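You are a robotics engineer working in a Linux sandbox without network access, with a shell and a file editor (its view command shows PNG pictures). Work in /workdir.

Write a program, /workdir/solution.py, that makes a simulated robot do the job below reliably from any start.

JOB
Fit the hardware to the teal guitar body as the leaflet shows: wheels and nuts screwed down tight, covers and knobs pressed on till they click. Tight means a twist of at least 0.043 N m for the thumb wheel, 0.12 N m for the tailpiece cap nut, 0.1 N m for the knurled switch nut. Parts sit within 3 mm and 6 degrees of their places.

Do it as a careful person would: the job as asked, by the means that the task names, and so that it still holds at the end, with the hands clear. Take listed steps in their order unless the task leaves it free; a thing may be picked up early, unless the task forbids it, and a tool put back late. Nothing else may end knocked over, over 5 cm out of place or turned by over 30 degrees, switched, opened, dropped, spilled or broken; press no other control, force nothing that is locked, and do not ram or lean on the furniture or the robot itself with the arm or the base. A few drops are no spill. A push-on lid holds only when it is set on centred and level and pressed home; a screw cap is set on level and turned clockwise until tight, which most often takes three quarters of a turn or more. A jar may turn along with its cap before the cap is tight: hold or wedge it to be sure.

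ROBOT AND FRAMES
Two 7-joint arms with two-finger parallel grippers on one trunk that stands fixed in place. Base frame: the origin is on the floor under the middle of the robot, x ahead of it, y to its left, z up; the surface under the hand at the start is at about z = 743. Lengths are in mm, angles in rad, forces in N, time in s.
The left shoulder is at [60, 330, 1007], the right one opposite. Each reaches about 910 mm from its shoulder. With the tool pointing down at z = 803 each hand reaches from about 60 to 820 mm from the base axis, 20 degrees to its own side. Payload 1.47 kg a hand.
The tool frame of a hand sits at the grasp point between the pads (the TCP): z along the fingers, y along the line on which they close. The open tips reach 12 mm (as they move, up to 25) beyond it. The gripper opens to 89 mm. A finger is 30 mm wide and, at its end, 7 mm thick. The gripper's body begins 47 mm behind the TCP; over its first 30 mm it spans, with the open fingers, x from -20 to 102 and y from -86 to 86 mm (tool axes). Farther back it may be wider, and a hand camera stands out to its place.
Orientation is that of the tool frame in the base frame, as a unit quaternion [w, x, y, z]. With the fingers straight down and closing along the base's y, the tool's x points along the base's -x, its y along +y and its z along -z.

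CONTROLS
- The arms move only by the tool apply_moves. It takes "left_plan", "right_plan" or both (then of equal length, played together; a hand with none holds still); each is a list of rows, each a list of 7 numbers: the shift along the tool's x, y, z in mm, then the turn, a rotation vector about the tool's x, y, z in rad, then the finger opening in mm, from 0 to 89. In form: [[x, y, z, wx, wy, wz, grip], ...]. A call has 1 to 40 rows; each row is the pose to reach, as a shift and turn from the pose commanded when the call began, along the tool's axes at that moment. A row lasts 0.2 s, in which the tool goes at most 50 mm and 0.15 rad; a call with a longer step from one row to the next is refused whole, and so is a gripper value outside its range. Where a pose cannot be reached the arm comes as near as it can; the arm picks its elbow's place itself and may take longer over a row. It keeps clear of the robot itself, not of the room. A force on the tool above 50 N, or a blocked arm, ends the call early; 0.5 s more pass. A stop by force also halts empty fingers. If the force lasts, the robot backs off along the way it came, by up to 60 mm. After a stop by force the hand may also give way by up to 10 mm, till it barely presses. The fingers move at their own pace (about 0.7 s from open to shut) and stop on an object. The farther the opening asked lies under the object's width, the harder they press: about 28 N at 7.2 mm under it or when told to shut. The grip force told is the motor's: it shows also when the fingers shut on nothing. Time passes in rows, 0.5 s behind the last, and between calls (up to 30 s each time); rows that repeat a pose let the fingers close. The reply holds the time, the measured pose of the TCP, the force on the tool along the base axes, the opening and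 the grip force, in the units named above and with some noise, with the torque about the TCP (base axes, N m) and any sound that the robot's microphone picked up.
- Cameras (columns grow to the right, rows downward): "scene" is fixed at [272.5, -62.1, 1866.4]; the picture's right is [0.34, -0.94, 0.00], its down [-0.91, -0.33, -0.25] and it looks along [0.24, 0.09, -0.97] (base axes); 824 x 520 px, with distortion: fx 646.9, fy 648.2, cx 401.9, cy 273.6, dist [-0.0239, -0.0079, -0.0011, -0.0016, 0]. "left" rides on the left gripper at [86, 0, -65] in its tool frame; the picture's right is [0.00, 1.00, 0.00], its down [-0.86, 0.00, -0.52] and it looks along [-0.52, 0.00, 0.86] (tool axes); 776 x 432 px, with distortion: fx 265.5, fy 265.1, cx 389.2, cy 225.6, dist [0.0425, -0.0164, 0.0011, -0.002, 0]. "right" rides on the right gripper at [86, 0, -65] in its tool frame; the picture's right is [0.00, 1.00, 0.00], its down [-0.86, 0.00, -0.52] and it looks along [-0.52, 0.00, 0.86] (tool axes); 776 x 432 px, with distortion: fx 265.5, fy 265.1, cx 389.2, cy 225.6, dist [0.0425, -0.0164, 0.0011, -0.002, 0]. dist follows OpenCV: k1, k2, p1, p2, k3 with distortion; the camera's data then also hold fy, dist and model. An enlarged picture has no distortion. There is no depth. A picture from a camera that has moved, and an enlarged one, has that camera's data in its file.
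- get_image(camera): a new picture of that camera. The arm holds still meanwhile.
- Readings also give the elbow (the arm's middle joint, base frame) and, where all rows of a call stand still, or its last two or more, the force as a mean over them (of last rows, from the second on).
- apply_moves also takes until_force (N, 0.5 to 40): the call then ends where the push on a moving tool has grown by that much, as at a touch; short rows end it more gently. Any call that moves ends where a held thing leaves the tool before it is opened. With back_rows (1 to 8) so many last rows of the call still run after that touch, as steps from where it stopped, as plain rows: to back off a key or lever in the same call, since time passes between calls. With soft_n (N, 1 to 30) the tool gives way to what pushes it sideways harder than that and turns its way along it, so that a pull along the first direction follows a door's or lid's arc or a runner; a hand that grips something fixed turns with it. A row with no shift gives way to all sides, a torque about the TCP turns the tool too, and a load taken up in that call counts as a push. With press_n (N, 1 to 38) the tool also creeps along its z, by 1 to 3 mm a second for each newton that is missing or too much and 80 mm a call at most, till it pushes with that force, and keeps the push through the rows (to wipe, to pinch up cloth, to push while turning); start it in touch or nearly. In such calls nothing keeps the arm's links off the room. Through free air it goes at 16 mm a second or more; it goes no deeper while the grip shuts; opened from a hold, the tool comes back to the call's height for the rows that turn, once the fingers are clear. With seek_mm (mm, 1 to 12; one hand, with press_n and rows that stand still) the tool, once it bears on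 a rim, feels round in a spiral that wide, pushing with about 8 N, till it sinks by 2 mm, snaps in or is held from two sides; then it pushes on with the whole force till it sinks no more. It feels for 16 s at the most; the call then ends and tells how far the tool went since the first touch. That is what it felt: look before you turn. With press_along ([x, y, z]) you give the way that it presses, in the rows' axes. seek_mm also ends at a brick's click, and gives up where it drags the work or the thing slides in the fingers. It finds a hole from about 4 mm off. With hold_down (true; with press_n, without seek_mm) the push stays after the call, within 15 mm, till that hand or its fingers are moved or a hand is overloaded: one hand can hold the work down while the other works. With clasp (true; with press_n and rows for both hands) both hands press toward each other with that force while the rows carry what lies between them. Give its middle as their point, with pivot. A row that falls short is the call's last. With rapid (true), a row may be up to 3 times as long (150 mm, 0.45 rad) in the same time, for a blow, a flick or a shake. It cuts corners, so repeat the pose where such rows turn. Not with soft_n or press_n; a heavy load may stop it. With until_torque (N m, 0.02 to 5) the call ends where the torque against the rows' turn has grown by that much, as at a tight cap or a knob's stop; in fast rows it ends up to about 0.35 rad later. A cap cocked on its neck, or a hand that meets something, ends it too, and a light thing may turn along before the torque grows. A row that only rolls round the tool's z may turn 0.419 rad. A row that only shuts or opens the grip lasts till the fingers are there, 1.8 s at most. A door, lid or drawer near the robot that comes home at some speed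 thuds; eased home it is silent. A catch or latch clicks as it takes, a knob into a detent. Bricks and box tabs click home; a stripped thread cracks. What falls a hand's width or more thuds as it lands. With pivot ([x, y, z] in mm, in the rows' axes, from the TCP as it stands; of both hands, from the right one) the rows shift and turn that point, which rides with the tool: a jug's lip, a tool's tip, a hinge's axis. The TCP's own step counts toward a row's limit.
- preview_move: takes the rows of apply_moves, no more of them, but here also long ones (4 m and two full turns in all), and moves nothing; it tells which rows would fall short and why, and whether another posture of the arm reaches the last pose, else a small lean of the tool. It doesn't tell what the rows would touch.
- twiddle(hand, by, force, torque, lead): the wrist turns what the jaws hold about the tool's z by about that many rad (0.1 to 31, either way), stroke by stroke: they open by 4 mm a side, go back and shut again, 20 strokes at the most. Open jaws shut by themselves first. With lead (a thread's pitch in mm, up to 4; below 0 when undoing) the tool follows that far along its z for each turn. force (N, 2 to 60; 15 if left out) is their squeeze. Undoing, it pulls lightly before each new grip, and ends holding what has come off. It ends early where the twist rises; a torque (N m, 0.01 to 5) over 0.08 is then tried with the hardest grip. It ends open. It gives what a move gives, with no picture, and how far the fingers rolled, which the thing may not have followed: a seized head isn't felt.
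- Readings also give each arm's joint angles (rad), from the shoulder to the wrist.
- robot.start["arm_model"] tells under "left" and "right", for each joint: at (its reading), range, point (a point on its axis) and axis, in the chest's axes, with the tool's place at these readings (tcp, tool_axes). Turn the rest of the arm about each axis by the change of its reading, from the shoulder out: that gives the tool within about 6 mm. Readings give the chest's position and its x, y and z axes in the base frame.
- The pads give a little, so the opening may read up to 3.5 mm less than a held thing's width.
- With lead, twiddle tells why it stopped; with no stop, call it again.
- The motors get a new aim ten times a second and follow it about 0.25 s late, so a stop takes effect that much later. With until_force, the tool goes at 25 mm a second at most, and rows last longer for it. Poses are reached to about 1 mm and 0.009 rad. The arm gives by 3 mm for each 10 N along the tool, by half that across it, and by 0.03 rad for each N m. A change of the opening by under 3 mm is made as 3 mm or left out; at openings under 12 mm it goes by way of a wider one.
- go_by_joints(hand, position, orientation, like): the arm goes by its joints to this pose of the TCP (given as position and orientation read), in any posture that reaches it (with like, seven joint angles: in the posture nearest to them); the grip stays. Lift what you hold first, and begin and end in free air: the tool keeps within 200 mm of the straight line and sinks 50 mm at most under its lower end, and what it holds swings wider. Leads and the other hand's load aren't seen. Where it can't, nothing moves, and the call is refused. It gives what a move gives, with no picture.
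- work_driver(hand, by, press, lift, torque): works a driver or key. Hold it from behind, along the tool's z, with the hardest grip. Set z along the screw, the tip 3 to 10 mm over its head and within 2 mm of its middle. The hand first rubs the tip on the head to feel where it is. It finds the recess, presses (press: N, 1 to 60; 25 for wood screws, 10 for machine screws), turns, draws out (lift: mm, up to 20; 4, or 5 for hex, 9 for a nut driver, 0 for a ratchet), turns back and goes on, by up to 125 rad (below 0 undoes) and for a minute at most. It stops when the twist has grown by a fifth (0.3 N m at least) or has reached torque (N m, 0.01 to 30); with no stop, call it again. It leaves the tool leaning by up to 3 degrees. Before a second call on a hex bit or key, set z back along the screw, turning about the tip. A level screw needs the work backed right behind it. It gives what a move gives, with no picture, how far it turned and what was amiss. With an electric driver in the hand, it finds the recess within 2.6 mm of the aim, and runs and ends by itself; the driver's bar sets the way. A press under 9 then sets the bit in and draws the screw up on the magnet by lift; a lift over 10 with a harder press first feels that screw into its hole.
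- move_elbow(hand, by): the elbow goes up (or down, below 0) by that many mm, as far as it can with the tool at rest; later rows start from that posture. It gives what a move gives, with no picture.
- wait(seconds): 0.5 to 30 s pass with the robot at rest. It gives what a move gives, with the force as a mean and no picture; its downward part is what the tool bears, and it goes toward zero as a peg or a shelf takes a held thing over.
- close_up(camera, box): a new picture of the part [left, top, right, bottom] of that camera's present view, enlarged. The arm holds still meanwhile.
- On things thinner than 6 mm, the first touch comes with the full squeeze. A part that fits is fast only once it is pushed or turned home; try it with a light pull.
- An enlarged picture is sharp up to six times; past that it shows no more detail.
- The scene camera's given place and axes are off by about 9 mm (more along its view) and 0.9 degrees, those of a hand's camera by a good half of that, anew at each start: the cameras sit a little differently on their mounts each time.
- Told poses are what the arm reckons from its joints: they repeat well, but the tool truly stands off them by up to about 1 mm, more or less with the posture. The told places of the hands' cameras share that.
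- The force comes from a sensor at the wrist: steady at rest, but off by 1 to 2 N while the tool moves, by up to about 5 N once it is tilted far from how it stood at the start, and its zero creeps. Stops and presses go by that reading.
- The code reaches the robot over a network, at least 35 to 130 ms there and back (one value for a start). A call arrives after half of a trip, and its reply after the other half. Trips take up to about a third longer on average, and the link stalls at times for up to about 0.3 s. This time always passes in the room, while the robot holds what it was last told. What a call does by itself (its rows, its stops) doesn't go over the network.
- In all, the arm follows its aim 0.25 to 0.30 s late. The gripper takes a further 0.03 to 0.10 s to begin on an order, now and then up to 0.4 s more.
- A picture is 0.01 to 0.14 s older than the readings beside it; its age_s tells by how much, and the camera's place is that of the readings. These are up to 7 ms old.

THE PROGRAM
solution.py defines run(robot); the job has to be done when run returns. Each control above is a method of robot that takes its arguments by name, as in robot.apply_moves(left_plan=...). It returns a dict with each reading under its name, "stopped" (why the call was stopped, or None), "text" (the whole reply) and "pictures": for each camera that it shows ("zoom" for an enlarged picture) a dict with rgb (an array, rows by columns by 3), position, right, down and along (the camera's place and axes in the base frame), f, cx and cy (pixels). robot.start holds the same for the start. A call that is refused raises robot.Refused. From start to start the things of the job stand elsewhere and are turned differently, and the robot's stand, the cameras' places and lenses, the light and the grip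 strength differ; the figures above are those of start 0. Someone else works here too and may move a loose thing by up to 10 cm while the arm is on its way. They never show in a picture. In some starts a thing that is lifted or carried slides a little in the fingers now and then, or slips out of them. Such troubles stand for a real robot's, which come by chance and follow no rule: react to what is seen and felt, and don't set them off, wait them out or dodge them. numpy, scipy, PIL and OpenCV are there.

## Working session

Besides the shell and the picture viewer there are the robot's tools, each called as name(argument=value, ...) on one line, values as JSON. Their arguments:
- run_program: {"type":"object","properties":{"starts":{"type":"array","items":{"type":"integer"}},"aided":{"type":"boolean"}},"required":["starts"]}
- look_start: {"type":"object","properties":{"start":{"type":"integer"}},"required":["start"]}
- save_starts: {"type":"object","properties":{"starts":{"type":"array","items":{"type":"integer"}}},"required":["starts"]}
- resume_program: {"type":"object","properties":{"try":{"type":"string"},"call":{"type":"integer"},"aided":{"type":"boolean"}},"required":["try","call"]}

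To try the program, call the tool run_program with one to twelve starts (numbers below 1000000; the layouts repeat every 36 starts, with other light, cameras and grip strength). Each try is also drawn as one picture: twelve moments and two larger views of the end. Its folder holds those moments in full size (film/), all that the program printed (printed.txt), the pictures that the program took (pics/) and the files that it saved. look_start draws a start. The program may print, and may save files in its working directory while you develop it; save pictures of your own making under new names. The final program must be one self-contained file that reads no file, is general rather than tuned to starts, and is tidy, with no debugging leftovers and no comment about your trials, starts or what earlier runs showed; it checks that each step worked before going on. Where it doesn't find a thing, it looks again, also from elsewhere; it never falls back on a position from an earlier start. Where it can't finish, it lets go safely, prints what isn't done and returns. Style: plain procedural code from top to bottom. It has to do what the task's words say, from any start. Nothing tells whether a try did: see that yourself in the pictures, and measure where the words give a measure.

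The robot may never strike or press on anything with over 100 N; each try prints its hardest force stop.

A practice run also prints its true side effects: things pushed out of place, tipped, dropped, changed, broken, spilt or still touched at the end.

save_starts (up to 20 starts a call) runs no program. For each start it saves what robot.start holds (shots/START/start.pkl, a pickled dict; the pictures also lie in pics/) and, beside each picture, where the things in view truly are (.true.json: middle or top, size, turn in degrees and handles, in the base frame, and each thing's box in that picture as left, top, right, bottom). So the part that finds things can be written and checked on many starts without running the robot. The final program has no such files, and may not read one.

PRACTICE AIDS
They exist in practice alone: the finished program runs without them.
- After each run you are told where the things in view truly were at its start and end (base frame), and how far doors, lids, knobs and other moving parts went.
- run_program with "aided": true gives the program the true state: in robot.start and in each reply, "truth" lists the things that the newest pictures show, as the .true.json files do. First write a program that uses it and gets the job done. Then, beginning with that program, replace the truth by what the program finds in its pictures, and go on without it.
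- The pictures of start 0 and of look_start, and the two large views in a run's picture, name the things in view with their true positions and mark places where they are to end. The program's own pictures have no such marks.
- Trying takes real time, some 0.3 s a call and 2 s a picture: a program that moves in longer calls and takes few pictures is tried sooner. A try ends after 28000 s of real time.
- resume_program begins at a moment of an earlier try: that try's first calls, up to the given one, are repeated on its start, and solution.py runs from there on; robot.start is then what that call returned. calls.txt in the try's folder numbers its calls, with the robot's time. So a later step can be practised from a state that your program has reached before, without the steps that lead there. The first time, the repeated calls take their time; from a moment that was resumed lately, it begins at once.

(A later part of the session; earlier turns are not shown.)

```bash
cd /workdir && cat p3.py
```

```text
# ---------------------------------------------------------------- the robot

S = Bag()  # all that is known so far; run() fills it
HANDS = ("left", "right")
SHOULDER = {"left": np.array([60.0, 330, 1007]), "right": np.array([60.0, -330, 1007])}
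JOINT_SIGNS = {"left": np.array([-1, 1, -1, 1, -1, 1, -1]), "right": np.ones(7)}
FINGERS_DOWN = frame(turn=(0, np.pi, 0))
MOUNT_SLACK = np.array([5, 5, 5, 0.01, 0.01, 0.01])


class Setback(Exception):
    """A step did not work; its text says why."""


class NoWay(Setback):
    """The hand cannot get there; nothing has moved."""


class Stuck(Exception):
    """The job cannot go on; its text says why."""


def call(control, **arguments):
    try:
        reply = getattr(S.robot, control)(**arguments)
    except S.robot.Refused as why:
        S.aimed = dict(S.tool)
        raise Setback(f"the robot refused: {why}") from why
    if "left_position" in reply:
        S.readings = reply
        S.tool = {hand: tool_in(reply, hand) for hand in HANDS}
    S.clicks += any(line.startswith("heard") and ("snap" in line or "click" in line) for line in reply["text"].split("\n"))
    return reply


def tool_in(reply, hand):
    w, x, y, z = reply[hand + "_orientation"]
    return frame(reply[hand + "_position"], Rotation.from_quat([x, y, z, w]).as_rotvec())


def width(hand):
    return S.readings[hand + "_grip_width"]


def force_on(hand):
    return np.array(S.readings[hand + "_wrist_force"])


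def joint_angles(hand):
    return np.array(S.readings[hand + "_joint angles"])


def pointing_down(place, heading, pitch=0.0, roll=0.0):
    """A tool pose. The camera looks along heading; a positive pitch swings the fingers toward the camera's side."""
    return level(place, heading) @ FINGERS_DOWN @ frame(turn=(0, pitch, 0)) @ frame(turn=(roll, 0, 0))


def bearing(hand, T):
    return np.arctan2(*(T[:2, 3] - SHOULDER[hand][:2])[::-1])


def wrist_angle(hand, T):
    """The last joint's angle at T with the elbow up. It cannot pass half a turn."""
    return wrap(bearing(hand, T) - yaw_of(T) - np.pi)


def within_reach(hand, T, spare=15):
    to_wrist = T[:3, 3] - 247 * T[:3, 2] - SHOULDER[hand]
    axial = to_wrist @ T[:3, 2]
    return 100 < np.hypot(axial, norm(to_wrist - axial * T[:3, 2]) - 76) < 649 - spare


def spin_to(hand, start, goal):
    """The hand's turn about the vertical from where it is to the goal, the way round that the wrist allows."""
    wrist = joint_angles(hand)[6] * JOINT_SIGNS[hand][6]
    spin = wrist + wrap(wrist_angle(hand, start) - wrist) - wrist_angle(hand, goal)
    return spin + wrap(bearing(hand, goal) - bearing(hand, start))


def between(A, B, step, spin=None):
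    """Poses from A to B in rows of at most step mm, turning about the vertical by spin."""
    spin = wrap(yaw_of(B) - yaw_of(A)) if spin is None else spin
    rest = turn_of(inv(A) @ frame(turn=-spin * UP) @ B)
    n = int(max(1, np.ceil(norm(B[:3, 3] - A[:3, 3]) / step), np.ceil((abs(spin) + norm(rest)) / 0.135)))
    poses = []
    for share in np.arange(1, n + 1) / n:
        poses.append(frame(turn=share * spin * UP) @ A @ frame(turn=share * rest))
        poses[-1][:3, 3] = A[:3, 3] + share * (B[:3, 3] - A[:3, 3])
    return poses


def play(hand, poses, **options):
    """Take the tool through the poses. Returns the last reply; it ends at the first stop.

    Rows count from the pose last commanded, which the robot does not tell: S.aimed keeps track of it.
    """
    origin = S.aimed[hand]
    for first in range(0, len(poses), 40):
        steps = [inv(origin) @ T for T in poses[first:first + 40]]
        rows = [[*map(float, T[:3, 3]), *map(float, turn_of(T)), float(S.opening[hand])] for T in steps]
        reply = call("apply_moves", **{hand + "_plan": rows}, **options)
        if reply["stopped"]:
            break
        origin = origin @ steps[-1]
    miss = inv(origin) @ S.tool[hand]
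    if options and (reply["stopped"] or "press_n" in options):
        way = unit(steps[-1][:3, 3] if reply["stopped"] else np.array(options.get("press_along", UP)))
        S.aimed[hand] = origin @ frame(way * (way @ miss[:3, 3]))
    elif reply["stopped"] or norm(miss[:3, 3]) > 4 or norm(turn_of(miss)) > 0.04:
        S.aimed[hand] = S.tool[hand]
    else:
        share = 0 if options else 0.3 if norm(origin[:3, 3] - S.aimed[hand][:3, 3]) < 60 else 0.7
        S.aimed[hand] = origin @ frame(share * miss[:3, 3], share * turn_of(miss))
    return reply


def move(hand, goal, step=40, rest=0, **options):
    start = S.aimed[hand]
    return play(hand, between(start, goal, step, spin_to(hand, start, goal)) + [goal] * rest, **options)


def rise(hand, by, step=8):
    return move(hand, shifted(S.aimed[hand], by * UP), step)


def pause(hand, rows=2):
    aimed = S.aimed[hand]
    if not play(hand, [aimed] * rows)["stopped"]:
        S.aimed[hand] = aimed


def settle_on(hand, goal, within=0.8):
    """Bring the tool to rest at the goal, a short way off. The arm skips tiny steps, so it hops to mend a miss."""
    poses = between(S.aimed[hand], goal, 12, spin_to(hand, S.aimed[hand], goal))
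    for _ in range(4):
        if play(hand, poses + [goal])["stopped"]:
            raise Setback(f"the {hand} hand was stopped: {S.readings['stopped']}")
        miss = inv(goal) @ S.tool[hand]
        if norm(miss[:2, 3]) < within and norm(turn_of(miss)) < 0.012:
            return
        poses = between(S.aimed[hand], shifted(goal, 2 * UP), 12) + [goal]
    if norm(miss[:3, 3]) > 3 or norm(turn_of(miss)) > 0.04:
        raise Setback(f"the {hand} hand does not get where it should")


def set_opening(hand, opening):
    if opening != S.opening[hand]:
        S.opening[hand] = opening
        pause(hand, 1)


def lower(hand, by, force=3.0, step=2):
    """Go straight down, but stop at a touch. Tells whether there was one."""
    return move(hand, shifted(S.aimed[hand], -by * UP), step, until_force=force)["stopped"] is not None


def look(hand, points=None):
    """A picture from the hand's camera: all of its view, or a close-up that holds the points."""
    if points is None:
        picture = call("get_image", camera=hand)["pictures"][hand]
    else:
        lens = S.lens[hand]
        lens.camera = S.tool[hand] @ S.mount[hand]
        pixels = project(lens, points)
        low, high = pixels.min(0).clip(0, lens.size), pixels.max(0).clip(0, lens.size)
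        half = lens.size / 2 * np.clip(((high - low + 6) / lens.size).max(), 1 / 6, 1)
        middle = np.clip((low + high) / 2, half, lens.size - half)
        picture = call("close_up", camera=hand, box=[int(k) for k in (*(middle - half), *(middle + half))])["pictures"]["zoom"]
    return hand_view(hand, picture, S.tool[hand], width(hand))


def hand_view(hand, picture, tool, opening):
    """The camera's pose is taken from the tool's, so that what is seen and what is read agree."""
    view = view_of(picture)
    view.tool, view.blockers = tool, finger_solids(tool, opening)
    view.told = view.camera = tool @ S.mount[hand]
    return view


def corners_of(kind, T, margin):
    """Points that a close-up of the part should hold."""
    part = PARTS[kind]
    outline = footprint(kind, margin)
    return apply(T, np.concatenate([np.c_[outline, np.full(len(outline), z)] for z in (0, part.height)]))


def is_round(kind):
    return PARTS[kind].length == PARTS[kind].width


def footprint(kind, margin=0.0):
    part = PARTS[kind]
    if is_round(kind):
        return circle(part.width / 2 + margin, 16)
    return oblong(part.length + 2 * margin, part.width + 2 * margin)


def underside(kind, margin=0.0):
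    """Points round the rim of a part's underside, and along its middle or round its hub."""
    outline, shares = footprint(kind, margin), [0] if is_round(kind) else np.arange(12) / 12
    rim = np.array([a + (b - a) * share for a, b in zip(outline, np.roll(outline, 1, 0)) for share in shares])
    if kind == "thumb wheel":
        return np.r_[np.c_[rim, np.full(len(rim), 3)], np.c_[rim / 2, np.zeros(len(rim))]]
    return np.c_[np.r_[rim, rim * (1, 0)], np.zeros(2 * len(rim))]


# ---------------------------------------------------------------- what stands in the way

MAP_ORIGIN, MAP_SIZE = np.array([100, -650]), np.array([1000, 1450])  # one cell per mm


def table_z():
    return S.body[2, 3] - BODY_HEIGHT


def cells(points):
    return np.clip(np.rint(points[..., :2] - MAP_ORIGIN), 0, MAP_SIZE - 1).astype(np.int32)


def raise_map(heights, T, outline, top):
    ring = cells(apply(T, np.c_[outline, np.zeros(len(outline))]))
    low, high = ring.min(0), ring.max(0) + 1
    patch = heights[low[0]:high[0], low[1]:high[1]]
    inside = cv2.fillPoly(np.zeros(patch.shape, np.uint8), [np.ascontiguousarray((ring - low)[:, ::-1])], 1)
    patch[inside > 0] = np.maximum(patch[inside > 0], top)


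def ground_map():
    """Heights of what a part can lie on: table, mat, peg board and body."""
    heights = np.full(MAP_SIZE, table_z(), np.float32)
    for T, thing in ((S.mat, MAT), (S.board, BOARD)):
        if T is not None:
            raise_map(heights, T, oblong(thing.length, thing.width), table_z() + thing.height)
    floor = heights.copy()
    raise_map(heights, S.body, OUTLINE, S.body[2, 3])
    for at in CAVITIES:
        raise_map(floor, S.body, oblong(*CAVITY) + at, S.body[2, 3] - CAVITY_DEPTH)
    return np.where(floor > table_z() + 20, floor, heights)


def obstacle_map(without=None, with_loose=True):
    """Heights of everything that is known, but for one part or all loose ones."""
    if S.body is None:
        return np.full(MAP_SIZE, 850, np.float32)
    heights = ground_map()
    for at, fitting in FITTINGS.items():
        if fitting.solids:
            raise_map(heights, S.body, circle(7.2) + at, S.body[2, 3] + 2.5)
            raise_map(heights, S.body, circle(6 if at == SWITCH else 4) + at, S.body[2, 3] + fitting.edges[:, 2].max() + 1)
    for at in PEGS if S.board is not None else []:
        raise_map(heights, S.board, circle(3) + at, table_z() + BOARD.height + 5)
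    for part in S.fitted + (S.loose if with_loose else []):
        if part is not without:
            T = pose_of(part)
            top = corners_of(part.kind, T, 0)[:, 2].max()
            if part.kind == "tailpiece":
                raise_map(heights, T, oblong(61, 18), top)
                top -= 7
            raise_map(heights, T, footprint(part.kind), top)
    if S.leaflet is not None:
        depth = LEAFLET.height * np.sin(LEAFLET.lean)
        for x in np.arange(0, depth, 5):
            strip = oblong(depth + 60 - x, LEAFLET.width + 16) + ((depth + 60 + x) / 2 - 8, 0)
            raise_map(heights, S.leaflet, strip, table_z() + (x + 5) / np.tan(LEAFLET.lean))
    heights[:, cells(np.array([0, S.wall - 8]))[1]:] = 2000
    return heights


def pose_of(part):
    return part.pose if part.on_body is None else S.body @ part.on_body


def widened(heights, margin):
    return cv2.dilate(heights, cv2.getStructuringElement(cv2.MORPH_ELLIPSE, (2 * margin + 1,) * 2))


def gripper_points(opening):
    """Points spread over the undersides of the gripper's boxes, and up the wrist."""
    points = []
    for x0, x1, y0, y1, z0, z1 in gripper_boxes(opening):
        step = 3.5 if z1 > 0 else 9
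        xs, ys = (np.linspace(a, b, 2 + int((b - a) / step)) for a, b in ((x0, x1), (y0, y1)))
        points += [(x, y, z1) for x in xs for y in ys] + [(x, y, z0) for x in (x0, x1) for y in (y0, y1)]
    return np.array(points)


def headroom(heights, T, points):
    """How far the points, carried by T, could sink before they meet something."""
    points = apply(T, points)
    at = cells(points)
    return float((points[:, 2] - heights[at[:, 0], at[:, 1]]).min())


def carried_points(hand, opening):
    """Points over the gripper and what it holds."""
    points = [gripper_points(width(hand))]
    if S.held[hand] is None:
        return np.concatenate(points + [gripper_points(opening)])
    kind = S.held[hand].kind
    return np.concatenate(points + [apply(S.in_hand[hand], underside(kind)), corners_of(kind, S.in_hand[hand], 0)])


# ---------------------------------------------------------------- ways for the arm

def arm_at(hand, angles):
    """The joints' places and axes, and the tool's pose, at these joint angles."""
    model, T = S.arm_model[hand], S.chest
    places, axes = [], []
    for point, axis, angle in zip(np.array(model["point"]), np.array(model["axis"]), angles - model["at"]):
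        places.append(apply(T, point))
        axes.append(T[:3, :3] @ axis)
        T = T @ frame(point, axis * angle) @ frame(-point)
    return np.array(places), np.array(axes), T @ frame(model["tcp"], turn_of(np.transpose(model["tool_axes"])))


def wall_gap(places, axes):
    """How far the housings of elbow and wrist stand off the wall."""
    return S.wall - max(places[3, 1] + 75 * abs(axes[3, 1]) + 55, places[5, 1] + 60 * abs(axes[5, 1]) + 45)


UNDER_WRIST = np.c_[np.concatenate([circle(radius, 16) for radius in (20, 45, 70, 95)]), np.full(64, -62)]


def rehearse(hand, poses, heights):
    """The least gap to the wall as the arm follows the poses, and its last joint angles; None if it cannot."""
    angles = joint_angles(hand)
    low, high = np.transpose(S.arm_model[hand]["range"])
    low, high = np.minimum(low + 0.15, angles - 0.03), np.maximum(high - 0.15, angles + 0.03)
    gaps = []
    for goal in poses:
        if not within_reach(hand, goal, spare=4):
            return None
        for _ in range(2):
            places, axes, T = arm_at(hand, angles)
            miss = np.r_[goal[:3, 3] - T[:3, 3], turn_of(goal @ inv(T))]
            angles = angles + pinv(np.c_[np.cross(axes, T[:3, 3] - places), axes].T) @ miss
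        if (angles < low).any() or (angles > high).any():
            return None
        if tilt_of(goal) > 0.4 and headroom(heights, frame(places[5]), UNDER_WRIST) < 0:
            return None
        gaps.append(wall_gap(places, axes))
    return min(gaps), angles


# Each schedule lists stops: the place (start, halfway, goal) and the share of the hand's turn made by then.
SCHEDULES = ([(1, 0.5)], [(0, 1), (1, 1)], [(1, 0), (1, 1)], [(1, 0), (2, 0)])


def clear_heights(path, heights, points, slope):
    """For each pose of a path, a height that clears everything there; they change by slope mm a row at most."""
    needed = [max(T[2, 3] + 10 - headroom(heights, T, points) for T in [A] + between(A, B, 12))
              for A, B in zip(path, path[1:])]
    needed = np.maximum([needed[0]] + needed, needed + [needed[-1]])
    rows = np.arange(len(path))
    return (needed - slope * abs(rows[:, None] - rows)).max(1)


def way_to(hand, goal, heights, points, below):
    """Poses that rise clear of everything, cross to above the goal and come down on it; or None.

    A part is carried slowly and low, so that it comes to no harm if it falls.
    """
    start, laden = S.aimed[hand], S.held[hand] is not None
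    spin = spin_to(hand, start, goal)
    rest = turn_of(inv(start) @ frame(turn=-spin * UP) @ goal)
    middle = (start[:3, 3] + goal[:3, 3]) / 2
    least_gap = min(15, wall_gap(*arm_at(hand, joint_angles(hand))[:2]) - 3)
    ways = []
    for detour in (0, 70, 140):
        places = [start[:3, 3], middle + detour * unit(np.r_[500, SHOULDER[hand][1] / 2, middle[2]] - middle), goal[:3, 3]]
        for schedule in SCHEDULES:
            stops = [(0, 0), *schedule, (2, 1)]
            poses = [frame(turn=share * spin * UP) @ start @ frame(turn=share * rest) for _, share in stops]
            poses = [shifted(T, places[k] - T[:3, 3]) for T, (k, _) in zip(poses, stops)]
            legs = zip(poses, poses[1:], np.diff([share for _, share in stops]) * spin)
            path = [start] + [T for A, B, turn in legs for T in between(A, B, 22 if laden else 45, turn)]
            zs = np.maximum(clear_heights(path, heights, points, 22 if laden else 0), min(start[2, 3], goal[2, 3]))
            path = [shifted(T, (z - T[2, 3] if laden else max(0, z - T[2, 3])) * UP) for T, z in zip(path, zs)]
            ascent = between(start, path[0], 20) if abs(path[0][2, 3] - start[2, 3]) > 1 else []
            descent = between(path[-1], goal, 20) if abs(path[-1][2, 3] - goal[2, 3]) > 1 else []
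            outcome = rehearse(hand, ascent + path[1:] + descent + [shifted(goal, -below * UP)], heights) if zs.max() < 1300 else None
            if outcome is not None and outcome[0] > least_gap:
                cost = max(zs.max(), min(start[2, 3], goal[2, 3]) + 40) + 2 * len(path) + 3 * max(0, 35 - outcome[0])
                ways.append((cost + 60 * abs(outcome[1][2]), ascent, path[1:] + descent))
        if ways and min(len(ascent) for _, ascent, _ in ways) < 7:
            break
    return min(ways, key=lambda way: way[0])[1:] if ways else None


def travel(hand, goals, opening=None, below=0):
    """Go to the first of the goals to which there is a way, with room to go on that far below. Tells which it is."""
    opening = S.opening[hand] if opening is None else opening
    heights, points = widened(obstacle_map(), 10), carried_points(hand, opening)
    if S.held[hand] is not None:
        heights = np.maximum(heights, table_z() + 14)  # in case a part lies where none is known
    for k, goal in enumerate(goals):
        way = way_to(hand, goal, heights, points, below)
        if way is not None:
            break
    else:
        raise NoWay(f"the {hand} hand has no free way")
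    ascent, onward = way
    if opening != S.opening[hand] and ascent:
        play(hand, ascent)
        ascent = []
    S.opening[hand] = opening
    reply = play(hand, ascent + onward + [goal] * 2)
    if reply["stopped"]:
        raise Setback(f"the {hand} hand was stopped on its way: {reply['stopped']}")
    if norm(S.tool[hand][:3, 3] - goal[:3, 3]) > 6 or norm(turn_of(inv(goal) @ S.tool[hand])) > 0.06:
        raise Setback(f"the {hand} hand does not get where it should")
    return k


def any_heading(hand, place, pitch=0.0):
    """Tool poses at a place, the one with the wrist in the middle of its range first."""
    ahead = bearing(hand, frame(place)) + np.pi
    return [pointing_down(place, ahead + turn, pitch) for turn in (0, 0.8, 1.6, -0.8)]


def square_elbow(hand):
    """The elbow drifts round as the hand turns here and there. Bring it back over the shoulder."""
    travel(hand, any_heading(hand, (490, SHOULDER[hand][1] / 2, 1020)))
    T, like = S.tool[hand], joint_angles(hand)
    like[[0, 2, 4]] = like[0] + like[2], 0, 0
    x, y, z, w = Rotation.from_matrix(T[:3, :3]).as_quat()
    call("go_by_joints", hand=hand, position=T[:3, 3].tolist(), orientation=[w, x, y, z], like=like.tolist())
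    S.aimed[hand] = S.tool[hand]


def park(hand):
    """Put the hand out of the other's way, high above its own side of the table."""
    place = np.array([430, SHOULDER[hand][1], 1270])
    if norm(S.tool[hand][:3, 3] - place) > 20:
        travel(hand, any_heading(hand, place))


def other(hand):
    return "left" if hand == "right" else "right"


def use(hand):
    park(other(hand))
    S.body = S.body_by.get(hand, S.body)
    if abs(joint_angles(hand)[2]) > 0.6 and S.held[hand] is None:
        square_elbow(hand)
```

```bash
cd /workdir && cat p4.py p5.py
```

```text
# ---------------------------------------------------------------- finding the body and the surroundings

BODY_PLAN = joined(*[FITTINGS[at] for at in CAVITIES], NECK_POCKET, mark(OUTLINE, 0, spacing=8))
TABLE_BOX = (150, 900, -520, 620)


def body_shape():
    """The body with all that is fitted to it so far."""
    return joined(NECK_POCKET, *FITTINGS.values(), *[carried(PARTS[p.kind].shape, p.on_body) for p in S.fitted])


def body_in(view):
    """The body's pose in a wide picture, or None."""
    z = 786 if S.body is None else S.body[2, 3]
    shape = body_shape()
    for _, T in candidates(flattened(view, z, TABLE_BOX, 2.5), BODY_PLAN, 0, np.arange(-np.pi, np.pi, 0.03), 2, 0.3):
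        T = fit([view], shape, T, (10, 10, 10, 0.01, 0.01, 0.05), (6, 5, 4, 3, 2, 1.5))
        share, count = agreement(view, shape, T)
        if share > 0.5 and count > 150:
            return T
    return None


def find_body(hand):
    """Look for the body from above the table, from one place after another."""
    for x, y in ((560, -60), (520, 120), (560, -220), (650, 0), (430, 0)):
        travel(hand, any_heading(hand, (x, y, 1030)))
        T = body_in(look(hand))
        if T is not None:
            return T
    raise Setback("the guitar body is not to be seen")


def body_near(view, shape):
    """The body's pose in a picture from a camera whose mount is not yet known, or None."""
    found = []
    for z in (0, -7, 7, -14, 14):
        nearby = np.array([shifted(S.body, (x, y, z)) for x in np.arange(-24, 25, 1.5) for y in np.arange(-24, 25, 1.5)])
        T = fit([view], shape, best_of(view, shape, nearby, 4), (10, 10, 10, 0.02, 0.02, 0.03), (4, 4, 3, 3, 2, 1.5, 1))
        found.append((agreement(view, shape, T)[0], T))
        if found[-1][0] > 0.78:
            break
    share, T = max(found, key=lambda one: one[0])
    return T if share > 0.6 else None


def calibrate(hand):
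    """Find how the camera truly sits on the hand: turn the wrist above the body, then touch its top once."""
    use(hand)
    spot = apply(S.body, (0, 70, 115))
    shape, views = body_shape(), []
    ahead = bearing(hand, frame(spot)) - np.pi
    for place, turn in ((apply(S.body, (0, -40, 115)), 0), (spot, 0), (spot, -2.1), (spot, 2.1)):
        travel(hand, [pointing_down(place, ahead + turn * share) for share in (1, 0.8, 0.6)], opening=89)
        view = look(hand, apply(S.tool[hand], [(30, -165, 115), (30, 165, 115)]))
        T = body_near(view, shape)
        if T is None:
            raise Setback("the body's edges are not where they were")
        view.from_body = inv(T) @ view.camera
        views.append(view)

    def misfit(x):
        body, mount = S.body @ frame(x[:3], x[3:6]), frame(x[6:9], x[9:])
        gaps = [inv(body @ view.from_body) @ view.told @ mount for view in views]
        return np.concatenate([np.r_[G[:3, 3], 150 * turn_of(G)] for G in gaps] + [x[6:] / MOUNT_SLACK * 0.1])

    x = least_squares(misfit, np.zeros(12), x_scale=[1, 1, 1, 0.01, 0.01, 0.01] * 2).x
    for view in views:
        view.camera = view.told @ frame(x[6:9], x[9:])
    body = fit(views, shape, S.body @ frame(x[:3], x[3:6]), (10, 10, 10, 0.02, 0.02, 0.03), (1.5, 1, 0.8),
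               mount_slack=MOUNT_SLACK)
    if min(agreement(view, shape, body)[0] for view in views) < 0.6:
        raise Setback("the pictures of the body do not agree")
    above = pointing_down(apply(body, (0, 70, 25 + 22)), ahead)
    S.opening[hand] = 19
    move(hand, pointing_down(spot, ahead), step=20)
    move(hand, above, step=20, rest=1)
    if not lower(hand, 44, force=2, step=1):
        raise Setback("the fingers did not feel the body's top")
    pause(hand)
    touch = apply(S.tool[hand], (0, 0, tip_reach(width(hand))))
    move(hand, above, step=10)
    higher = apply(inv(body), touch)[2] * UP
    S.mount[hand] = inv(views[0].tool) @ shifted(views[0].camera, higher)
    S.body = S.body_by[hand] = shifted(body, higher)


def find_leaflet(view):
    """The white leaflet leans back behind the body. Tells how clearly its foot and sides show, and its pose."""
    up, half = np.array([np.sin(LEAFLET.lean), 0, np.cos(LEAFLET.lean)]), LEAFLET.width / 2
    foot = [((0, y, 0) + 4 * up, (-7, y, 0)) for y in np.linspace(8 - half, half - 8, 24)]
    sides = [((0, side * (half - 5), 0) + h * up, (0, side * (half + 5), 0) + h * up)
             for side in (-1, 1) for h in np.linspace(8, 200, 12)]
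    pairs = np.array(foot + sides)
    red = np.where(unblocked(view), np.log(cv2.blur(view.rgb[..., 0], (2, 2)) + np.float32(30)), np.nan)
    places = np.array([(S.body[0, 3] + x, S.body[1, 3] + y, table_z())
                       for x in np.arange(150, 391, 4) for y in np.arange(-150, 151, 5)])
    found = []
    for yaw in np.arange(-0.3, 0.31, 0.02):
        pixels = project(view, places[:, None, None] + apply(level((0, 0, 0), yaw), pairs))
        inside, outside = (np.where(in_picture(view, pixels[:, :, k]), sample(red, pixels[:, :, k]), np.nan) for k in (0, 1))
        paper = inside > np.nanpercentile(red, 85)
        score = np.nansum(np.where(paper, np.minimum(inside - outside, 0.3), 0 * inside - 0.15), axis=1) / 0.3 / len(pairs)
        found.append((score.max(), level(places[score.argmax()], yaw)))
    return max(found, key=lambda one: one[0])


def find_wall(view):
    """The wall stands along the table's left edge. Tells its y, or None."""
    x, y = S.body[:2, 3]
    flat = flattened(view, table_z(), (x, x + 350, y + 400, y + 850), 3)
    rgb = sample(view.rgb, flat.pixels) + 10.0
    blueness = np.ma.median(np.ma.array(np.log(rgb[..., 2] / rgb[..., 0]), mask=~flat.valid), axis=0)
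    drop = (blueness[:-6] - blueness[6:]).filled(0)
    if drop.max() < 0.15:
        return None
    return flat.origin[1] + flat.cell * (np.median(np.flatnonzero(drop > 0.6 * drop.max())) + 3)


def find_mat(view):
    T = level(apply(S.body, (0, 20, -BODY_HEIGHT)), yaw_of(S.body))
    nearby = np.array([shifted(T, (x, y, 0)) for x in np.arange(-110, 111, 4) for y in np.arange(-110, 111, 4)])
    T = fit([view], MAT.shape, best_of(view, MAT.shape, nearby, 2), (10, 10, 0.3, 0.001, 0.001, 0.1), (6, 4, 3, 2))
    return T if agreement(view, MAT.shape, T)[0] > 0.45 else None


def find_board(view):
    flat = flattened(view, table_z(), TABLE_BOX, 2)
    for _, T in candidates(flat, BOARD.shape, BOARD.height, np.arange(0, np.pi, 0.04), 1, 0.55):
        return fit([view], BOARD.shape, T, (5, 5, 0.3, 0.001, 0.001, 0.05), (3, 2, 1.5))
    return None


def note_surroundings(view):
    """Whatever of mat, peg board, leaflet and wall shows in a wide picture and is not known yet."""
    S.mat = find_mat(view) if S.mat is None else S.mat
    S.board = S.board if (board := find_board(view)) is None else board
    clearness, leaflet = find_leaflet(view)
    if clearness > max(0.4, S.leaflet_clearness):
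        S.leaflet, S.leaflet_clearness = leaflet, clearness
    if not S.wall_seen and (wall := find_wall(view)) is not None:
        S.wall, S.wall_seen = wall, True


# ---------------------------------------------------------------- finding the parts

PEDESTALS = {"switch ring": 7, "switch nut": 5}  # how high these two stand on the peg board


def is_small(kind):
    return PARTS[kind].length < 50


def is_upright(kind):
    return PARTS[kind].upright == kind


def ways_to_lie(kind):
    """Only a kind of which a part has fallen is looked for on its side and head, too."""
    upright = PARTS[kind].upright
    return [one for one in PARTS if one == upright or (PARTS[one].upright == upright and upright in S.fallen)]


def kinds_to_tell_apart(small):
    """Knobs are told apart by colour, after their shape is found."""
    kinds = [one.replace("black", "gold") for kind in KINDS if is_small(kind) == small for one in ways_to_lie(kind)]
    return list(dict.fromkeys(kinds))


def new_part(kind, pose, clearness, on_body=None):
    return Bag(kind=kind, pose=pose, clearness=clearness, on_body=on_body)


def covers(part, place, margin):
    x, y, _ = apply(inv(pose_of(part)), place)
    size = PARTS[part.kind]
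    return abs(x) < size.length / 2 + margin and abs(y) < size.width / 2 + margin


def bearing_map(kind):
    """Heights of what a part of this kind may lie on."""
    return obstacle_map(with_loose=False) if PARTS[kind].upright in S.fallen else ground_map()


def on_pedestal(kind, z):
    return kind in PEDESTALS and abs(z - table_z() - BOARD.height - PEDESTALS[kind]) < 0.5


def levels_under(kind, T, heights):
    """The heights at which a part may rest there."""
    at = cells(apply(T, underside(kind, 2)))
    levels = []
    for z in np.unique(heights[at[:, 0], at[:, 1]]):
        if z < table_z() + 75 and not (levels and z < levels[-1] + 1.5):
            levels.append(float(z))
    if kind in PEDESTALS and any(abs(z - table_z() - BOARD.height) < 0.5 for z in levels):
        levels.append(table_z() + BOARD.height + PEDESTALS[kind])
    return levels


def resting(kind, place, yaw, heights):
    """The pose in which a part comes to rest at a place, leaning on whatever lies under it."""
    points = underside(kind, -0.5)
    at = cells(apply(level((*place, 0), yaw), points))
    under = heights[at[:, 0], at[:, 1]] - points[:, 2]
    slope_x, slope_y, z = linprog(UP, -np.c_[points[:, :2], np.ones(len(points))], -under, bounds=(None, None)).x
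    return level((*place, z), yaw) @ frame(turn=(np.arctan(slope_y), -np.arctan(slope_x), 0))


def ways_to_rest(view, kind, T, heights):
    """Poses in which a part may rest that looks as if it lay level at T, at or near a step in the ground."""
    face, eye, poses = PARTS[kind].face * UP, view.camera[:3, 3], []
    sight = apply(T, face) - eye
    for doubt in ((0, 0), *circle(2.5, 4)):
        rest = T
        for _ in range(2):
            rest = resting(kind, rest[:2, 3] + doubt, yaw_of(T), heights)
            top = apply(rest, face)
            rest = shifted(rest, eye + sight * (top[2] - eye[2]) / sight[2] - top)
        fits = tilt_of(rest) < 0.6 and abs(rest[2, 3] - T[2, 3]) < 3 + 0.3 * PARTS[kind].length
        if fits and not any(abs(one[2, 3] - rest[2, 3]) + 20 * norm(one[:3, 2] - rest[:3, 2]) < 1.2 for one in poses):
            poses.append(rest)
    return poses


def sightings(view, kind, near, radius):
    """The ways in which a part of this kind could lie near that pose in a close-up, as (agreement, kind, pose)."""
    size, heights, found = PARTS[kind], bearing_map(kind), []
    around = near[:2, 3] if "side" in kind else None
    spread = np.arange(0, 2 * np.pi, 0.1) if is_small(kind) else np.arange(-0.3, 0.31, 0.03)
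    yaws = [0] if is_round(kind) else yaw_of(near) + (spread if is_small(kind) or around is None else np.r_[spread, spread + np.pi])
    (x, y, _), half = near[:3, 3], radius + max(size.length, size.width) / 2 + size.height + 4
    for z in levels_under(kind, near, heights):
        flat = flattened(view, z, (x - half, x + half, y - half, y + half), 0.5 if is_small(kind) else 0.7)
        poses = [T for _, T in candidates(flat, size.shape, size.face, yaws, 2, 0.15, around) if apart(T, near) < radius]
        for T in poses + [T @ level((0, 0, 0), np.pi) for T in poses if around is not None]:
            level_there = levels_under(kind, T, heights) == [z] or on_pedestal(kind, z)
            tilt = 0.1 if around is not None else 0.004 if level_there else 0.04
            for T in [T] if level_there else ways_to_rest(view, kind, T, heights):
                slack = (5, 5, 0.6, tilt, tilt, 1e-4 if is_round(kind) else 0.1)
                T = fit([view], size.shape, T, slack, (2, 1.5, 1, 0.8, 0.6, 0.5, 0.4))
                share, count = agreement(view, size.shape, T)
                found.append((share * min(1, count / 0.6 / len(telling(facing_edges(view, size.shape, T)))), kind, T))
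    return found


def likeliest(view, kinds, near, radius):
    """The part, of these kinds, that a close-up shows near that pose; or None."""
    found = [one for kind in kinds for one in sightings(view, kind, near, radius)]
    share, kind, T = max(found, key=lambda one: one[0], default=(0, None, None))
    if share < 0.52:
        return None
    if "knob" in kind:
        spots = np.c_[circle(10.5 if is_round(kind) else 4), np.full(32, PARTS[kind].height - 0.6)]
        red, _, blue = colour_at(view, T, spots)
        kind = ("gold " if (red - blue) / (red + blue + 20) > 0.38 else "black ") + kind.split(" ", 1)[1]
    return new_part(kind, T, share)


def matches_in(flat, kind):
    """Where a flattened wide picture looks like a part of this kind, as (score, pose)."""
    size, small = PARTS[kind], is_small(kind)
    yaws = [0] if is_round(kind) else np.arange(0, np.pi, 0.2 if small else 0.07)
    if "side" not in kind:
        return candidates(flat, size.shape, size.face, yaws, 20, 0.48 if small else 0.4)
    found, half, step = [], 60 + size.length / 2, round(80 / flat.cell)
    for i, j in np.argwhere(cv2.dilate(flat.valid.astype(np.uint8), np.ones((step, step)))[::step, ::step]):
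        x, y = flat.origin + flat.cell * step * np.array([i, j])
        tile = flattened(flat.view, flat.z, (x - half, x + half, y - half, y + half), flat.cell)
        found += [(score, T) for score, T in candidates(tile, size.shape, size.face, yaws, 3, 0.4, (x, y))
                  if abs(T[:2, 3] - (x, y)).max() < 45]
    return found


def spots_in(view):
    """Where a wide picture may show a part, as (kind, pose): the table first, there long parts first, the likeliest first."""
    (x, y, z), spots = view.camera[:3, 3], []
    reach = 1.1 * (z - table_z())
    box = (max(x - reach, 150), min(x + reach, 920), max(y - reach, -560), min(y + reach, S.wall - 20))
    ground = ground_map()
    for height in (table_z(), S.body[2, 3]):
        flat = flattened(view, height, box, 1.2)
        for kind in kinds_to_tell_apart(False) + kinds_to_tell_apart(True):
            spots += [(height, is_small(kind), -score, kind, T) for score, T in matches_in(flat, kind)
                      if abs(ground[tuple(cells(T[:3, 3]))] - height) < 20]
    return [spot[3:] for spot in sorted(spots, key=lambda spot: spot[:3])]


def explained(view, kind, T):
    """Whether something known accounts for what the view shows at this spot."""
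    place, eye = apply(T, PARTS[kind].face * UP), view.camera[:3, 3]
    for part in S.loose + S.fitted:
        top = pose_of(part)[2, 3] + PARTS[part.kind].face
        if covers(part, eye + (place - eye) * (top - eye[2]) / (place[2] - eye[2]), 5):
            return True
    if S.leaflet is not None:
        x, y, _ = apply(inv(S.leaflet), place)
        if x > 0 and abs(y) < LEAFLET.width / 2:
            return True
    on_body = apply(inv(S.body), place)
    return on_body[2] > -20 and any(norm(on_body[:2] - at) < 9 for at in FITTINGS if at not in CAVITIES)


def still_loose(kind):
    """How many parts of this kind must be lying about."""
    taken = S.fitted + [part for part in S.held.values() if part is not None]
    return sum(step.kind == kind for step in STEPS) - sum(PARTS[part.kind].upright == kind for part in taken)


def forget(part):
    S.loose = [one for one in S.loose if one is not part]


def survey(hand):
    """Note the surroundings and every loose part that the hand's camera sees from where it is."""
    view = look(hand)
    note_surroundings(view)
    examined = []
    for kind, T in spots_in(view):
        if not explained(view, kind, T) and not any(small == is_small(kind) and apart(T, there) < 14 for small, there in examined):
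            examined.append((is_small(kind), T))
            part = likeliest(look(hand, corners_of(kind, T, 14)), kinds_to_tell_apart(is_small(kind)), T, 16)
            if part is not None and not any(covers(one, part.pose[:3, 3], 0) for one in S.loose + S.fitted):
                S.loose.append(part)
    for kind in KINDS:
        for part in loose(kind)[still_loose(kind):]:
            if part.clearness < 0.75:
                forget(part)


def loose(kind):
    """The loose parts of this kind that are known, the clearest first."""
    return sorted((part for part in S.loose if PARTS[part.kind].upright == kind), key=lambda part: -part.clearness)


VIEWPOINTS = {"right": [(400, -210), (620, -210), (620, 20)], "left": [(640, 150), (650, 310), (430, 300)]}
MORE_VIEWPOINTS = [(380, 130, 1010), (540, 260, 960), (380, -20, 1010), (380, -300, 1010), (540, -280, 960), (660, -100, 960)]


def survey_from(hand, x, y, z=1010):
    use(hand)
    travel(hand, any_heading(hand, (x, y, z), pitch=0.3), opening=89)
    survey(hand)


def search(places, found):
    """Survey from one place after another, till found() says that it is enough."""
    for x, y, z in places:
        if found():
            break
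        x, y = np.clip(x, 380, 660), np.clip(y, -330, S.wall - 190)
        try:
            survey_from("left" if y > 90 else "right", x, y, z)
        except NoWay:
            continue


def all_found(kinds=KINDS):
    return all(len(loose(kind)) >= still_loose(kind) for kind in kinds)


def find(kind):
    """A loose part of this kind. If one is missing, look for it: around where it was lost, then all over."""
    x, y = S.lost_at
    search([(x + dx, y + dy, 960) for dx, dy in ((0, 0), (70, -70), (-70, 70))], lambda: all_found([kind]))
    if not all_found([kind]) and kind not in S.missed:
        S.fallen.add(kind)
        search([(x, y, 1010) for hand in HANDS for x, y in VIEWPOINTS[hand]] + MORE_VIEWPOINTS, lambda: all_found([kind]))
        if not all_found([kind]):
            S.missed.add(kind)
            raise Setback(f"a {kind} is missing")
    if not loose(kind):
        raise Stuck(f"the {kind} is not to be found")
    return loose(kind)[0]
```

```bash
cd /workdir && cat p6.py
```

```text
# ---------------------------------------------------------------- taking a part

def grip_pose(kind, turn, pitch, roll, tips, offset=0):
    """The tool in the part's frame. A pitched hand takes the part near the low corner of its pads."""
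    T = pointing_down((0, 0, 0), turn, pitch, roll)
    pads = apply(T, (-np.clip(30 * pitch, -7, 7), 0, tip_reach(GRIPS[kind].width)))
    return shifted(T, apply(level((0, 0, 0), turn), (offset, 0, tips)) - pads)


def turns_of(kind):
    """Turns about its own axis that leave a part looking the same."""
    return np.arange(0, 2 * np.pi, np.pi / 12 if is_round(kind) else np.pi)


def strain(hand, T, rise):
    """What it costs the arm to work at T and up to rise above it; None if it cannot."""
    angle = wrist_angle(hand, T)
    if abs(angle) > 2.5 or not within_reach(hand, T) or not within_reach(hand, shifted(T, rise * UP), spare=10):
        return None
    return 4 * abs(angle + 0.4 * (hand == "left"))


def seat_turns(hand, step, in_hand, heights):
    """The turns at which the hand can bring the part to its seat, as (cost, turn), the best first."""
    points, found = gripper_points(GRIPS[step.kind].width + 8), []
    for turn in turns_of(step.kind):
        T = S.body @ level((*step.at, step.taken - 0.5), turn) @ inv(in_hand)
        cost = strain(hand, T, step.entry + 30 - step.taken)
        if cost is not None and headroom(heights, T, points) > 0.3:
            found.append((cost, turn))
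    return sorted(found)


def righting(kind, in_hand):
    """The tool's lean that brings a held part nearest to upright, as (the part's tilt then, the lean)."""
    pitch = np.arcsin(in_hand[0, 2])
    leans = [(pitch, 0)] if is_upright(kind) else [(-0.5, 0), (0.95, 0)] if is_small(kind) else [(pitch, -0.9), (pitch, 0.9)]
    poses = [pointing_down((0, 0, 0), 0, *lean) for lean in leans]
    return min(((np.arccos(np.clip((T @ in_hand @ PARTS[kind].rest)[2, 2], -1, 1)), T) for T in poses), key=lambda one: one[0])


def sequel_cost(hand, kind, step, turn, pitch, heights):
    """What it costs to seat the part after such a grasp, or to right it if it has fallen; None if that cannot be."""
    in_hand = inv(grip_pose(kind, turn, pitch, 0, GRIPS[kind].low + 1))
    if is_upright(kind):
        seats = seat_turns(hand, step, in_hand, heights)
        return seats[0][0] + 150 * abs(pitch) if seats else None
    gain = np.arccos(PARTS[kind].rest[2, 2]) - righting(kind, in_hand)[0]
    return 150 * (1.5 - gain) + 30 * (pitch < 0) if gain > 0.85 else None


def shifts_of(kind, pitch):
    """Rolls and offsets that may get the fingers past a neighbour."""
    if is_small(kind):
        return [(0, offset) for offset in ((0,) if pitch else (0, 5, -5, 9, -9))]
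    return [(roll, offset) for roll in (0, 0.12, -0.12, 0.24, -0.24) for offset in (0, 12, -12, 24, -24)]


def grasps(hand, part, step):
    """The ways for this hand to take the part so that it can go on with it, the best first."""
    kind, grip, found = part.kind, GRIPS[part.kind], []
    heights = obstacle_map(without=part)
    maps = {margin: widened(heights, margin) for margin in (1, 2, 4, 7)}
    choices = [(maps[margin], grip.width + gap, np.r_[gripper_points(grip.width + gap), gripper_points(grip.width)], cost)
               for margin, gap, cost in ((7, 14, 0), (4, 12, 6), (2, 8, 16), (1, 5, 40))]
    for pitch in (0, 0.15, -0.15, 0.3, -0.3, 0.45, -0.45, 0.6, -0.6) + (() if is_upright(kind) else (0.8, 0.95)):
        if is_upright(kind) and sum(grasp.cost < 150 * abs(pitch) for grasp in found) > 5:
            break
        sequels = [sequel_cost(hand, kind, step, turn, pitch, maps[2]) for turn in (0, np.pi)]
        for turn, sequel in zip(turns_of(kind), cycle(sequels)):
            options = []
            for roll, offset in shifts_of(kind, pitch) if sequel is not None else []:
                tool = part.pose @ grip_pose(kind, turn, pitch, roll, grip.low, offset)
                cost = strain(hand, tool, 70)
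                for heights, opening, points, tightness in choices if cost is not None else []:
                    rise = max(0, 0.8 - headroom(heights, tool, points))
                    if rise <= grip.high - grip.low:
                        options.append(Bag(cost=cost + sequel + 400 * abs(roll) + 2 * abs(offset) + tightness + 5 * rise,
                                           turn=turn, pitch=pitch, opening=round(opening + 25 * abs(roll), 1),
                                           tool=grip_pose(kind, turn, pitch, roll, grip.low + rise, offset)))
            found += sorted(options, key=lambda grasp: grasp.cost)[:1]
    return sorted(found, key=lambda grasp: grasp.cost)[:10]


def above(part, grasp, gap):
    """The grasp's tool pose, drawn up till the finger tips are gap above the part."""
    return shifted(pose_of(part) @ grasp.tool, (PARTS[part.kind].height - GRIPS[part.kind].low + gap) * UP)


def lose(part, place):
    """Note that a part has to be looked for, around this place first."""
    forget(part)
    S.lost_at = place[:2]


def see_again(hand, part, radius):
    """Correct a loose part's pose from close by, and tell by how much."""
    seen = likeliest(look(hand, corners_of(part.kind, part.pose, radius)), ways_to_lie(part.kind), part.pose, radius)
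    if seen is None or PARTS[seen.kind].upright != PARTS[part.kind].upright:
        lose(part, part.pose[:3, 3])
        raise Setback(f"the {part.kind} is not where it was")
    change = inv(part.pose) @ seen.pose
    amount = norm(change[:3, 3]) + 50 * norm(turn_of(change)) + 50 * (seen.kind != part.kind)
    part.kind, part.pose, part.clearness = seen.kind, seen.pose, max(seen.clearness, part.clearness)
    return amount


def approach(part, step):
    """Bring the hand that suits best above the part. Tells the hand and its grasp."""
    options = {hand: grasps(hand, part, step) for hand in HANDS}
    able = [hand for hand in HANDS if options[hand]]
    for hand in sorted(able, key=lambda hand: options[hand][0].cost + 12 * (hand == "left")):
        use(hand)
        try:
            k = travel(hand, [above(part, grasp, 40) for grasp in options[hand]], options[hand][0].opening + 10, below=50)
        except NoWay:
            continue
        return hand, options[hand][k]
    lose(part, part.pose[:3, 3])
    raise Setback(f"no hand can get at the {part.kind}")


def take(part, step):
    """Pick the part up. Tells with which hand."""
    for _ in range(4):
        hand, grasp = approach(part, step)
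        if see_again(hand, part, 14) < 7:
            break
    else:
        raise Setback(f"the {part.kind} does not lie still")
    grip, S.opening[hand] = GRIPS[part.kind], grasp.opening
    settle_on(hand, above(part, grasp, 4), within=1.5)
    if see_again(hand, part, 7) > 5:
        raise Setback(f"the {part.kind} has moved")
    settle_on(hand, above(part, grasp, 2))
    z = (part.pose @ grasp.tool)[2, 3]
    for _ in range(2):
        if S.aimed[hand][2, 3] - z < 0.3 or not lower(hand, S.aimed[hand][2, 3] - z):
            break
    else:
        rise(hand, 1.2)
    if S.tool[hand][2, 3] - z > grip.high - grip.low + 1.2:
        lose(part, part.pose[:3, 3])
        raise Setback(f"a finger met something beside the {part.kind}")
    set_opening(hand, round(grip.width - 8, 1))
    pause(hand)
    if abs(width(hand) - grip.width + 0.5) > 2.5:
        shut = width(hand)
        set_opening(hand, grasp.opening)
        raise Setback(f"the fingers shut to {shut:.1f} mm, which is not the {part.kind}")
    in_hand = inv(grip_pose(part.kind, 0 if is_round(part.kind) else grasp.turn, grasp.pitch, 0, 0))
    in_hand[:3, 3] = apply(inv(S.tool[hand]), part.pose[:3, 3]) * (1, 0, 1)
    forget(part)
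    S.held[hand], S.in_hand[hand] = part, in_hand
    if rise(hand, 20, step=5)["stopped"]:
        raise Setback(f"the {part.kind} did not come up")
    return hand


def check_hold(hand):
    """Make sure that the part is still between the fingers."""
    part = S.held[hand]
    if width(hand) < GRIPS[part.kind].width - 4.5:
        S.held[hand] = None
        S.fallen.add(PARTS[part.kind].upright)
        lose(part, S.tool[hand][:3, 3])
        raise Setback(f"the {part.kind} has slipped out of the fingers")


def let_go(hand):
    part, S.held[hand] = S.held[hand], None
    lose(part, S.tool[hand][:3, 3])
    set_opening(hand, round(GRIPS[part.kind].width + 8, 1))


def lay_aside(hand):
    """Lay the held part on a bare stretch of the body's top. A fallen part is tipped toward upright on the way."""
    part, in_hand = S.held[hand], S.in_hand[hand]
    heights, points, goals = widened(obstacle_map(), 8), carried_points(hand, S.opening[hand]), []
    lean, middle = righting(part.kind, in_hand)[1], in_hand @ frame(PARTS[part.kind].height / 2 * UP)
    for at in CLEARINGS:
        for turn in np.arange(0, 2 * np.pi, np.pi / 6):
            T = level((0, 0, 0), turn) @ lean
            T = shifted(T, apply(S.body, (*at, 0)) - (T @ middle)[:3, 3])
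            height = -headroom(heights, T, points)
            if (cost := strain(hand, shifted(T, height * UP), 50)) is not None:
                goals.append((cost + 10 * height, shifted(T, (height + 10) * UP)))
    travel(hand, [T for _, T in sorted(goals, key=lambda goal: goal[0])[:16]], below=10)
    for _ in range(2):
        lower(hand, 12)
    check_hold(hand)
    T = S.tool[hand] @ middle
    if abs(lean[2, 1]) > 0.1:
        rise(hand, 3)  # the lower finger sinks as it opens
    let_go(hand)
    move(hand, S.aimed[hand] @ frame((0, 0, -40)), step=8)
    S.loose.append(new_part(PARTS[part.kind].upright, level((*T[:2, 3], S.body[2, 3]), yaw_of(T)), part.clearness))


# ---------------------------------------------------------------- seating a part

def note_shift(hand, T, least):
    """If this arm finds the body that far from where it lay, it has been moved, and that holds for both arms."""
    change = inv(S.body_by[hand]) @ T
    if norm(change[:2, 3]) + 100 * abs(yaw_of(change)) > least:
        S.body_by = {one: B @ level((*change[:2, 3], 0), yaw_of(change)) for one, B in S.body_by.items()}


def see_body(hand):
    """Correct the body's pose, as this arm reckons it, from a wide picture. Tells whether it lies about where it lay."""
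    view, shape, found = look(hand), body_shape(), []
    view.blockers += held_solids(hand)
    for reaches in ((3, 2, 1.5, 1, 0.8), (8, 6, 5, 4, 3, 2, 1.5, 1, 0.8)):
        T = fit([view], shape, S.body_by[hand], (3, 3, 0.4, 0.001, 0.001, 0.02), reaches)
        found.append((agreement(view, shape, T)[0], T))
    share, T = max(found, key=lambda one: one[0])
    S.body_share = share
    S.body = T if share > 0.45 else S.body_by[hand]
    note_shift(hand, S.body, 2.5)
    return share > 0.45


def follow_body(hand):
    """Look for the body from high above, in case it has been moved."""
    note_shift(hand, find_body(hand), 4)
    S.body = S.body_by[hand]


def held_solids(hand):
    part = S.held[hand]
    if part is None:
        return []
    size = PARTS[part.kind]
    hull = loft(footprint(part.kind, 0.8), [(1, -0.8), (1, size.height + 0.5)], spacing=99)
    return carried(hull, S.tool[hand] @ S.in_hand[hand]).solids


def see_in_hand(hand, view):
    """Correct the held part's pose in the fingers. It may have slid or tipped between the pads."""
    kind = S.held[hand].kind
    shape, spin = PARTS[kind].shape, 1e-4 if is_round(kind) else 0.02
    expected = view.tool @ S.in_hand[hand]
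    T = fit([view], shape, expected, (2, 0.6, 0.4, 0.01, 0.03, spin), (1.2, 1, 0.8, 0.6, 0.5, 0.4))
    share = agreement(view, shape, T)[0]
    if share < 0.55 or apart(T, expected) > 1.2:
        found = [(share, T)]
        for z in (0, -3, -6, 3):
            nearby = np.array([expected @ frame((x, 0, z), (0, tip, 0)) for x in np.arange(-12, 12.1, 0.4)
                               for tip in np.arange(-0.4, 0.41, 0.05)])
            T = fit([view], shape, best_of(view, shape, nearby, 2), (3, 0.6, 3, 0.03, 0.1, spin), (1.2, 1, 0.8, 0.6, 0.5, 0.4))
            found.append((agreement(view, shape, T)[0], T))
        share, T = max(found, key=lambda one: one[0])
    S.last_share = share
    if share < 0.45:
        raise Setback(f"the {kind} does not sit in the fingers as it should")
    S.in_hand[hand] = inv(view.tool) @ T


def aim(hand, step):
    """Measure the held part and its seat in one close-up."""
    check_hold(hand)
    seat = S.body @ level((*step.at, 0), yaw_of(inv(S.body) @ S.tool[hand] @ S.in_hand[hand]))
    view = look(hand, np.r_[corners_of(step.kind, S.tool[hand] @ S.in_hand[hand], 5), corners_of(step.kind, seat, 3)])
    see_in_hand(hand, view)
    view.blockers += held_solids(hand)
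    S.body = fit([view], body_shape(), S.body, (0.6, 0.6, 0.1, 2e-4, 2e-4, 2e-4), (1, 0.8, 0.6, 0.5))


def over_seat(hand, step, turn, z, off=(0, 0)):
    """The tool pose that holds the part's underside z above the body at its seat."""
    return S.body @ level((*np.add(step.at, off), z), turn) @ inv(S.in_hand[hand])


def held_height(hand):
    return apply(inv(S.body), (S.tool[hand] @ S.in_hand[hand])[:3, 3])[2]


def bring(hand, step):
    """Carry the part to above its seat. Tells how it is turned there."""
    for attempt in range(2):
        turns = [turn for _, turn in seat_turns(hand, step, S.in_hand[hand], widened(obstacle_map(), 2))][:10]
        turn = turns[travel(hand, [over_seat(hand, step, turn, step.entry + 12) for turn in turns])]
        check_hold(hand)
        if see_body(hand) or attempt:
            return turn
        follow_body(hand)


def ease_down(hand, step):
    """Lower the part on its seat and give way where the seat guides it. Tells whether the seat has taken it."""
    points, heights = gripper_points(GRIPS[step.kind].width + 8), obstacle_map()
    free, stalls = force_on(hand), 0
    for _ in range(7):
        before = held_height(hand)
        touched = lower(hand, min(before - step.home + 2, headroom(heights, S.tool[hand], points) - 0.5), force=3.5)
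        check_hold(hand)
        stalls += before - held_height(hand) < 0.8
        if not touched or stalls > (held_height(hand) > step.taken) or held_height(hand) < step.home + 0.7:
            break
        sideways = (force_on(hand) - free) * (1, 1, 0)
        if norm(sideways) > 2:
            move(hand, shifted(S.aimed[hand], 0.25 * sideways), until_force=10)
    return held_height(hand) < step.taken


def catch_thread(hand):
    """Give the held part a little turn clockwise and try it with a light pull. Tells whether the thread holds it."""
    start = S.aimed[hand]
    axis = frame((start @ S.in_hand[hand])[:3, 3])
    turns = [axis @ frame((0, 0, -0.5), -angle * UP) @ inv(axis) @ start for angle in np.arange(1, 6) * 0.12]
    play(hand, turns + turns[-1:], until_force=12)
    before = force_on(hand)
    rise(hand, 2.5)
    check_hold(hand)
    return force_on(hand)[2] < min(before[2], 0) - 2


NUDGES = [(0, 0), (0, 0), (0.5, 0), (-0.5, 0), (0, 0.5), (0, -0.5), (0.9, 0), (-0.9, 0)]


def seat(hand, step):
    """Set the held part on its seat, press it till it clicks if it is of that sort, and let go."""
    turn = bring(hand, step)
    aim(hand, step)
    for nudge in NUDGES:
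        settle_on(hand, over_seat(hand, step, turn, step.entry + 4), within=1.5)
        aim(hand, step)
        settle_on(hand, over_seat(hand, step, turn, step.entry + 1.5, nudge), within=0.4)
        if ease_down(hand, step) and (not step.thread or catch_thread(hand)):
            break
        rise(hand, step.entry + 4 - held_height(hand), step=3)
    else:
        raise Setback(f"the {step.kind} does not go on")
    if step.clicks:
        press(hand, (15, 25))
    let_go(hand)
    rise(hand, 35)


def press(hand, forces):
    """Press straight down, harder and harder, till a click is heard."""
    start, clicks = S.tool[hand], S.clicks
    for force in forces:
        reply = play(hand, [S.aimed[hand]] * 6, press_n=force, press_along=[float(k) for k in -S.aimed[hand][2, :3]])
        if S.clicks > clicks or reply["stopped"] or start[2, 3] - S.tool[hand][2, 3] > 12:
            break
```

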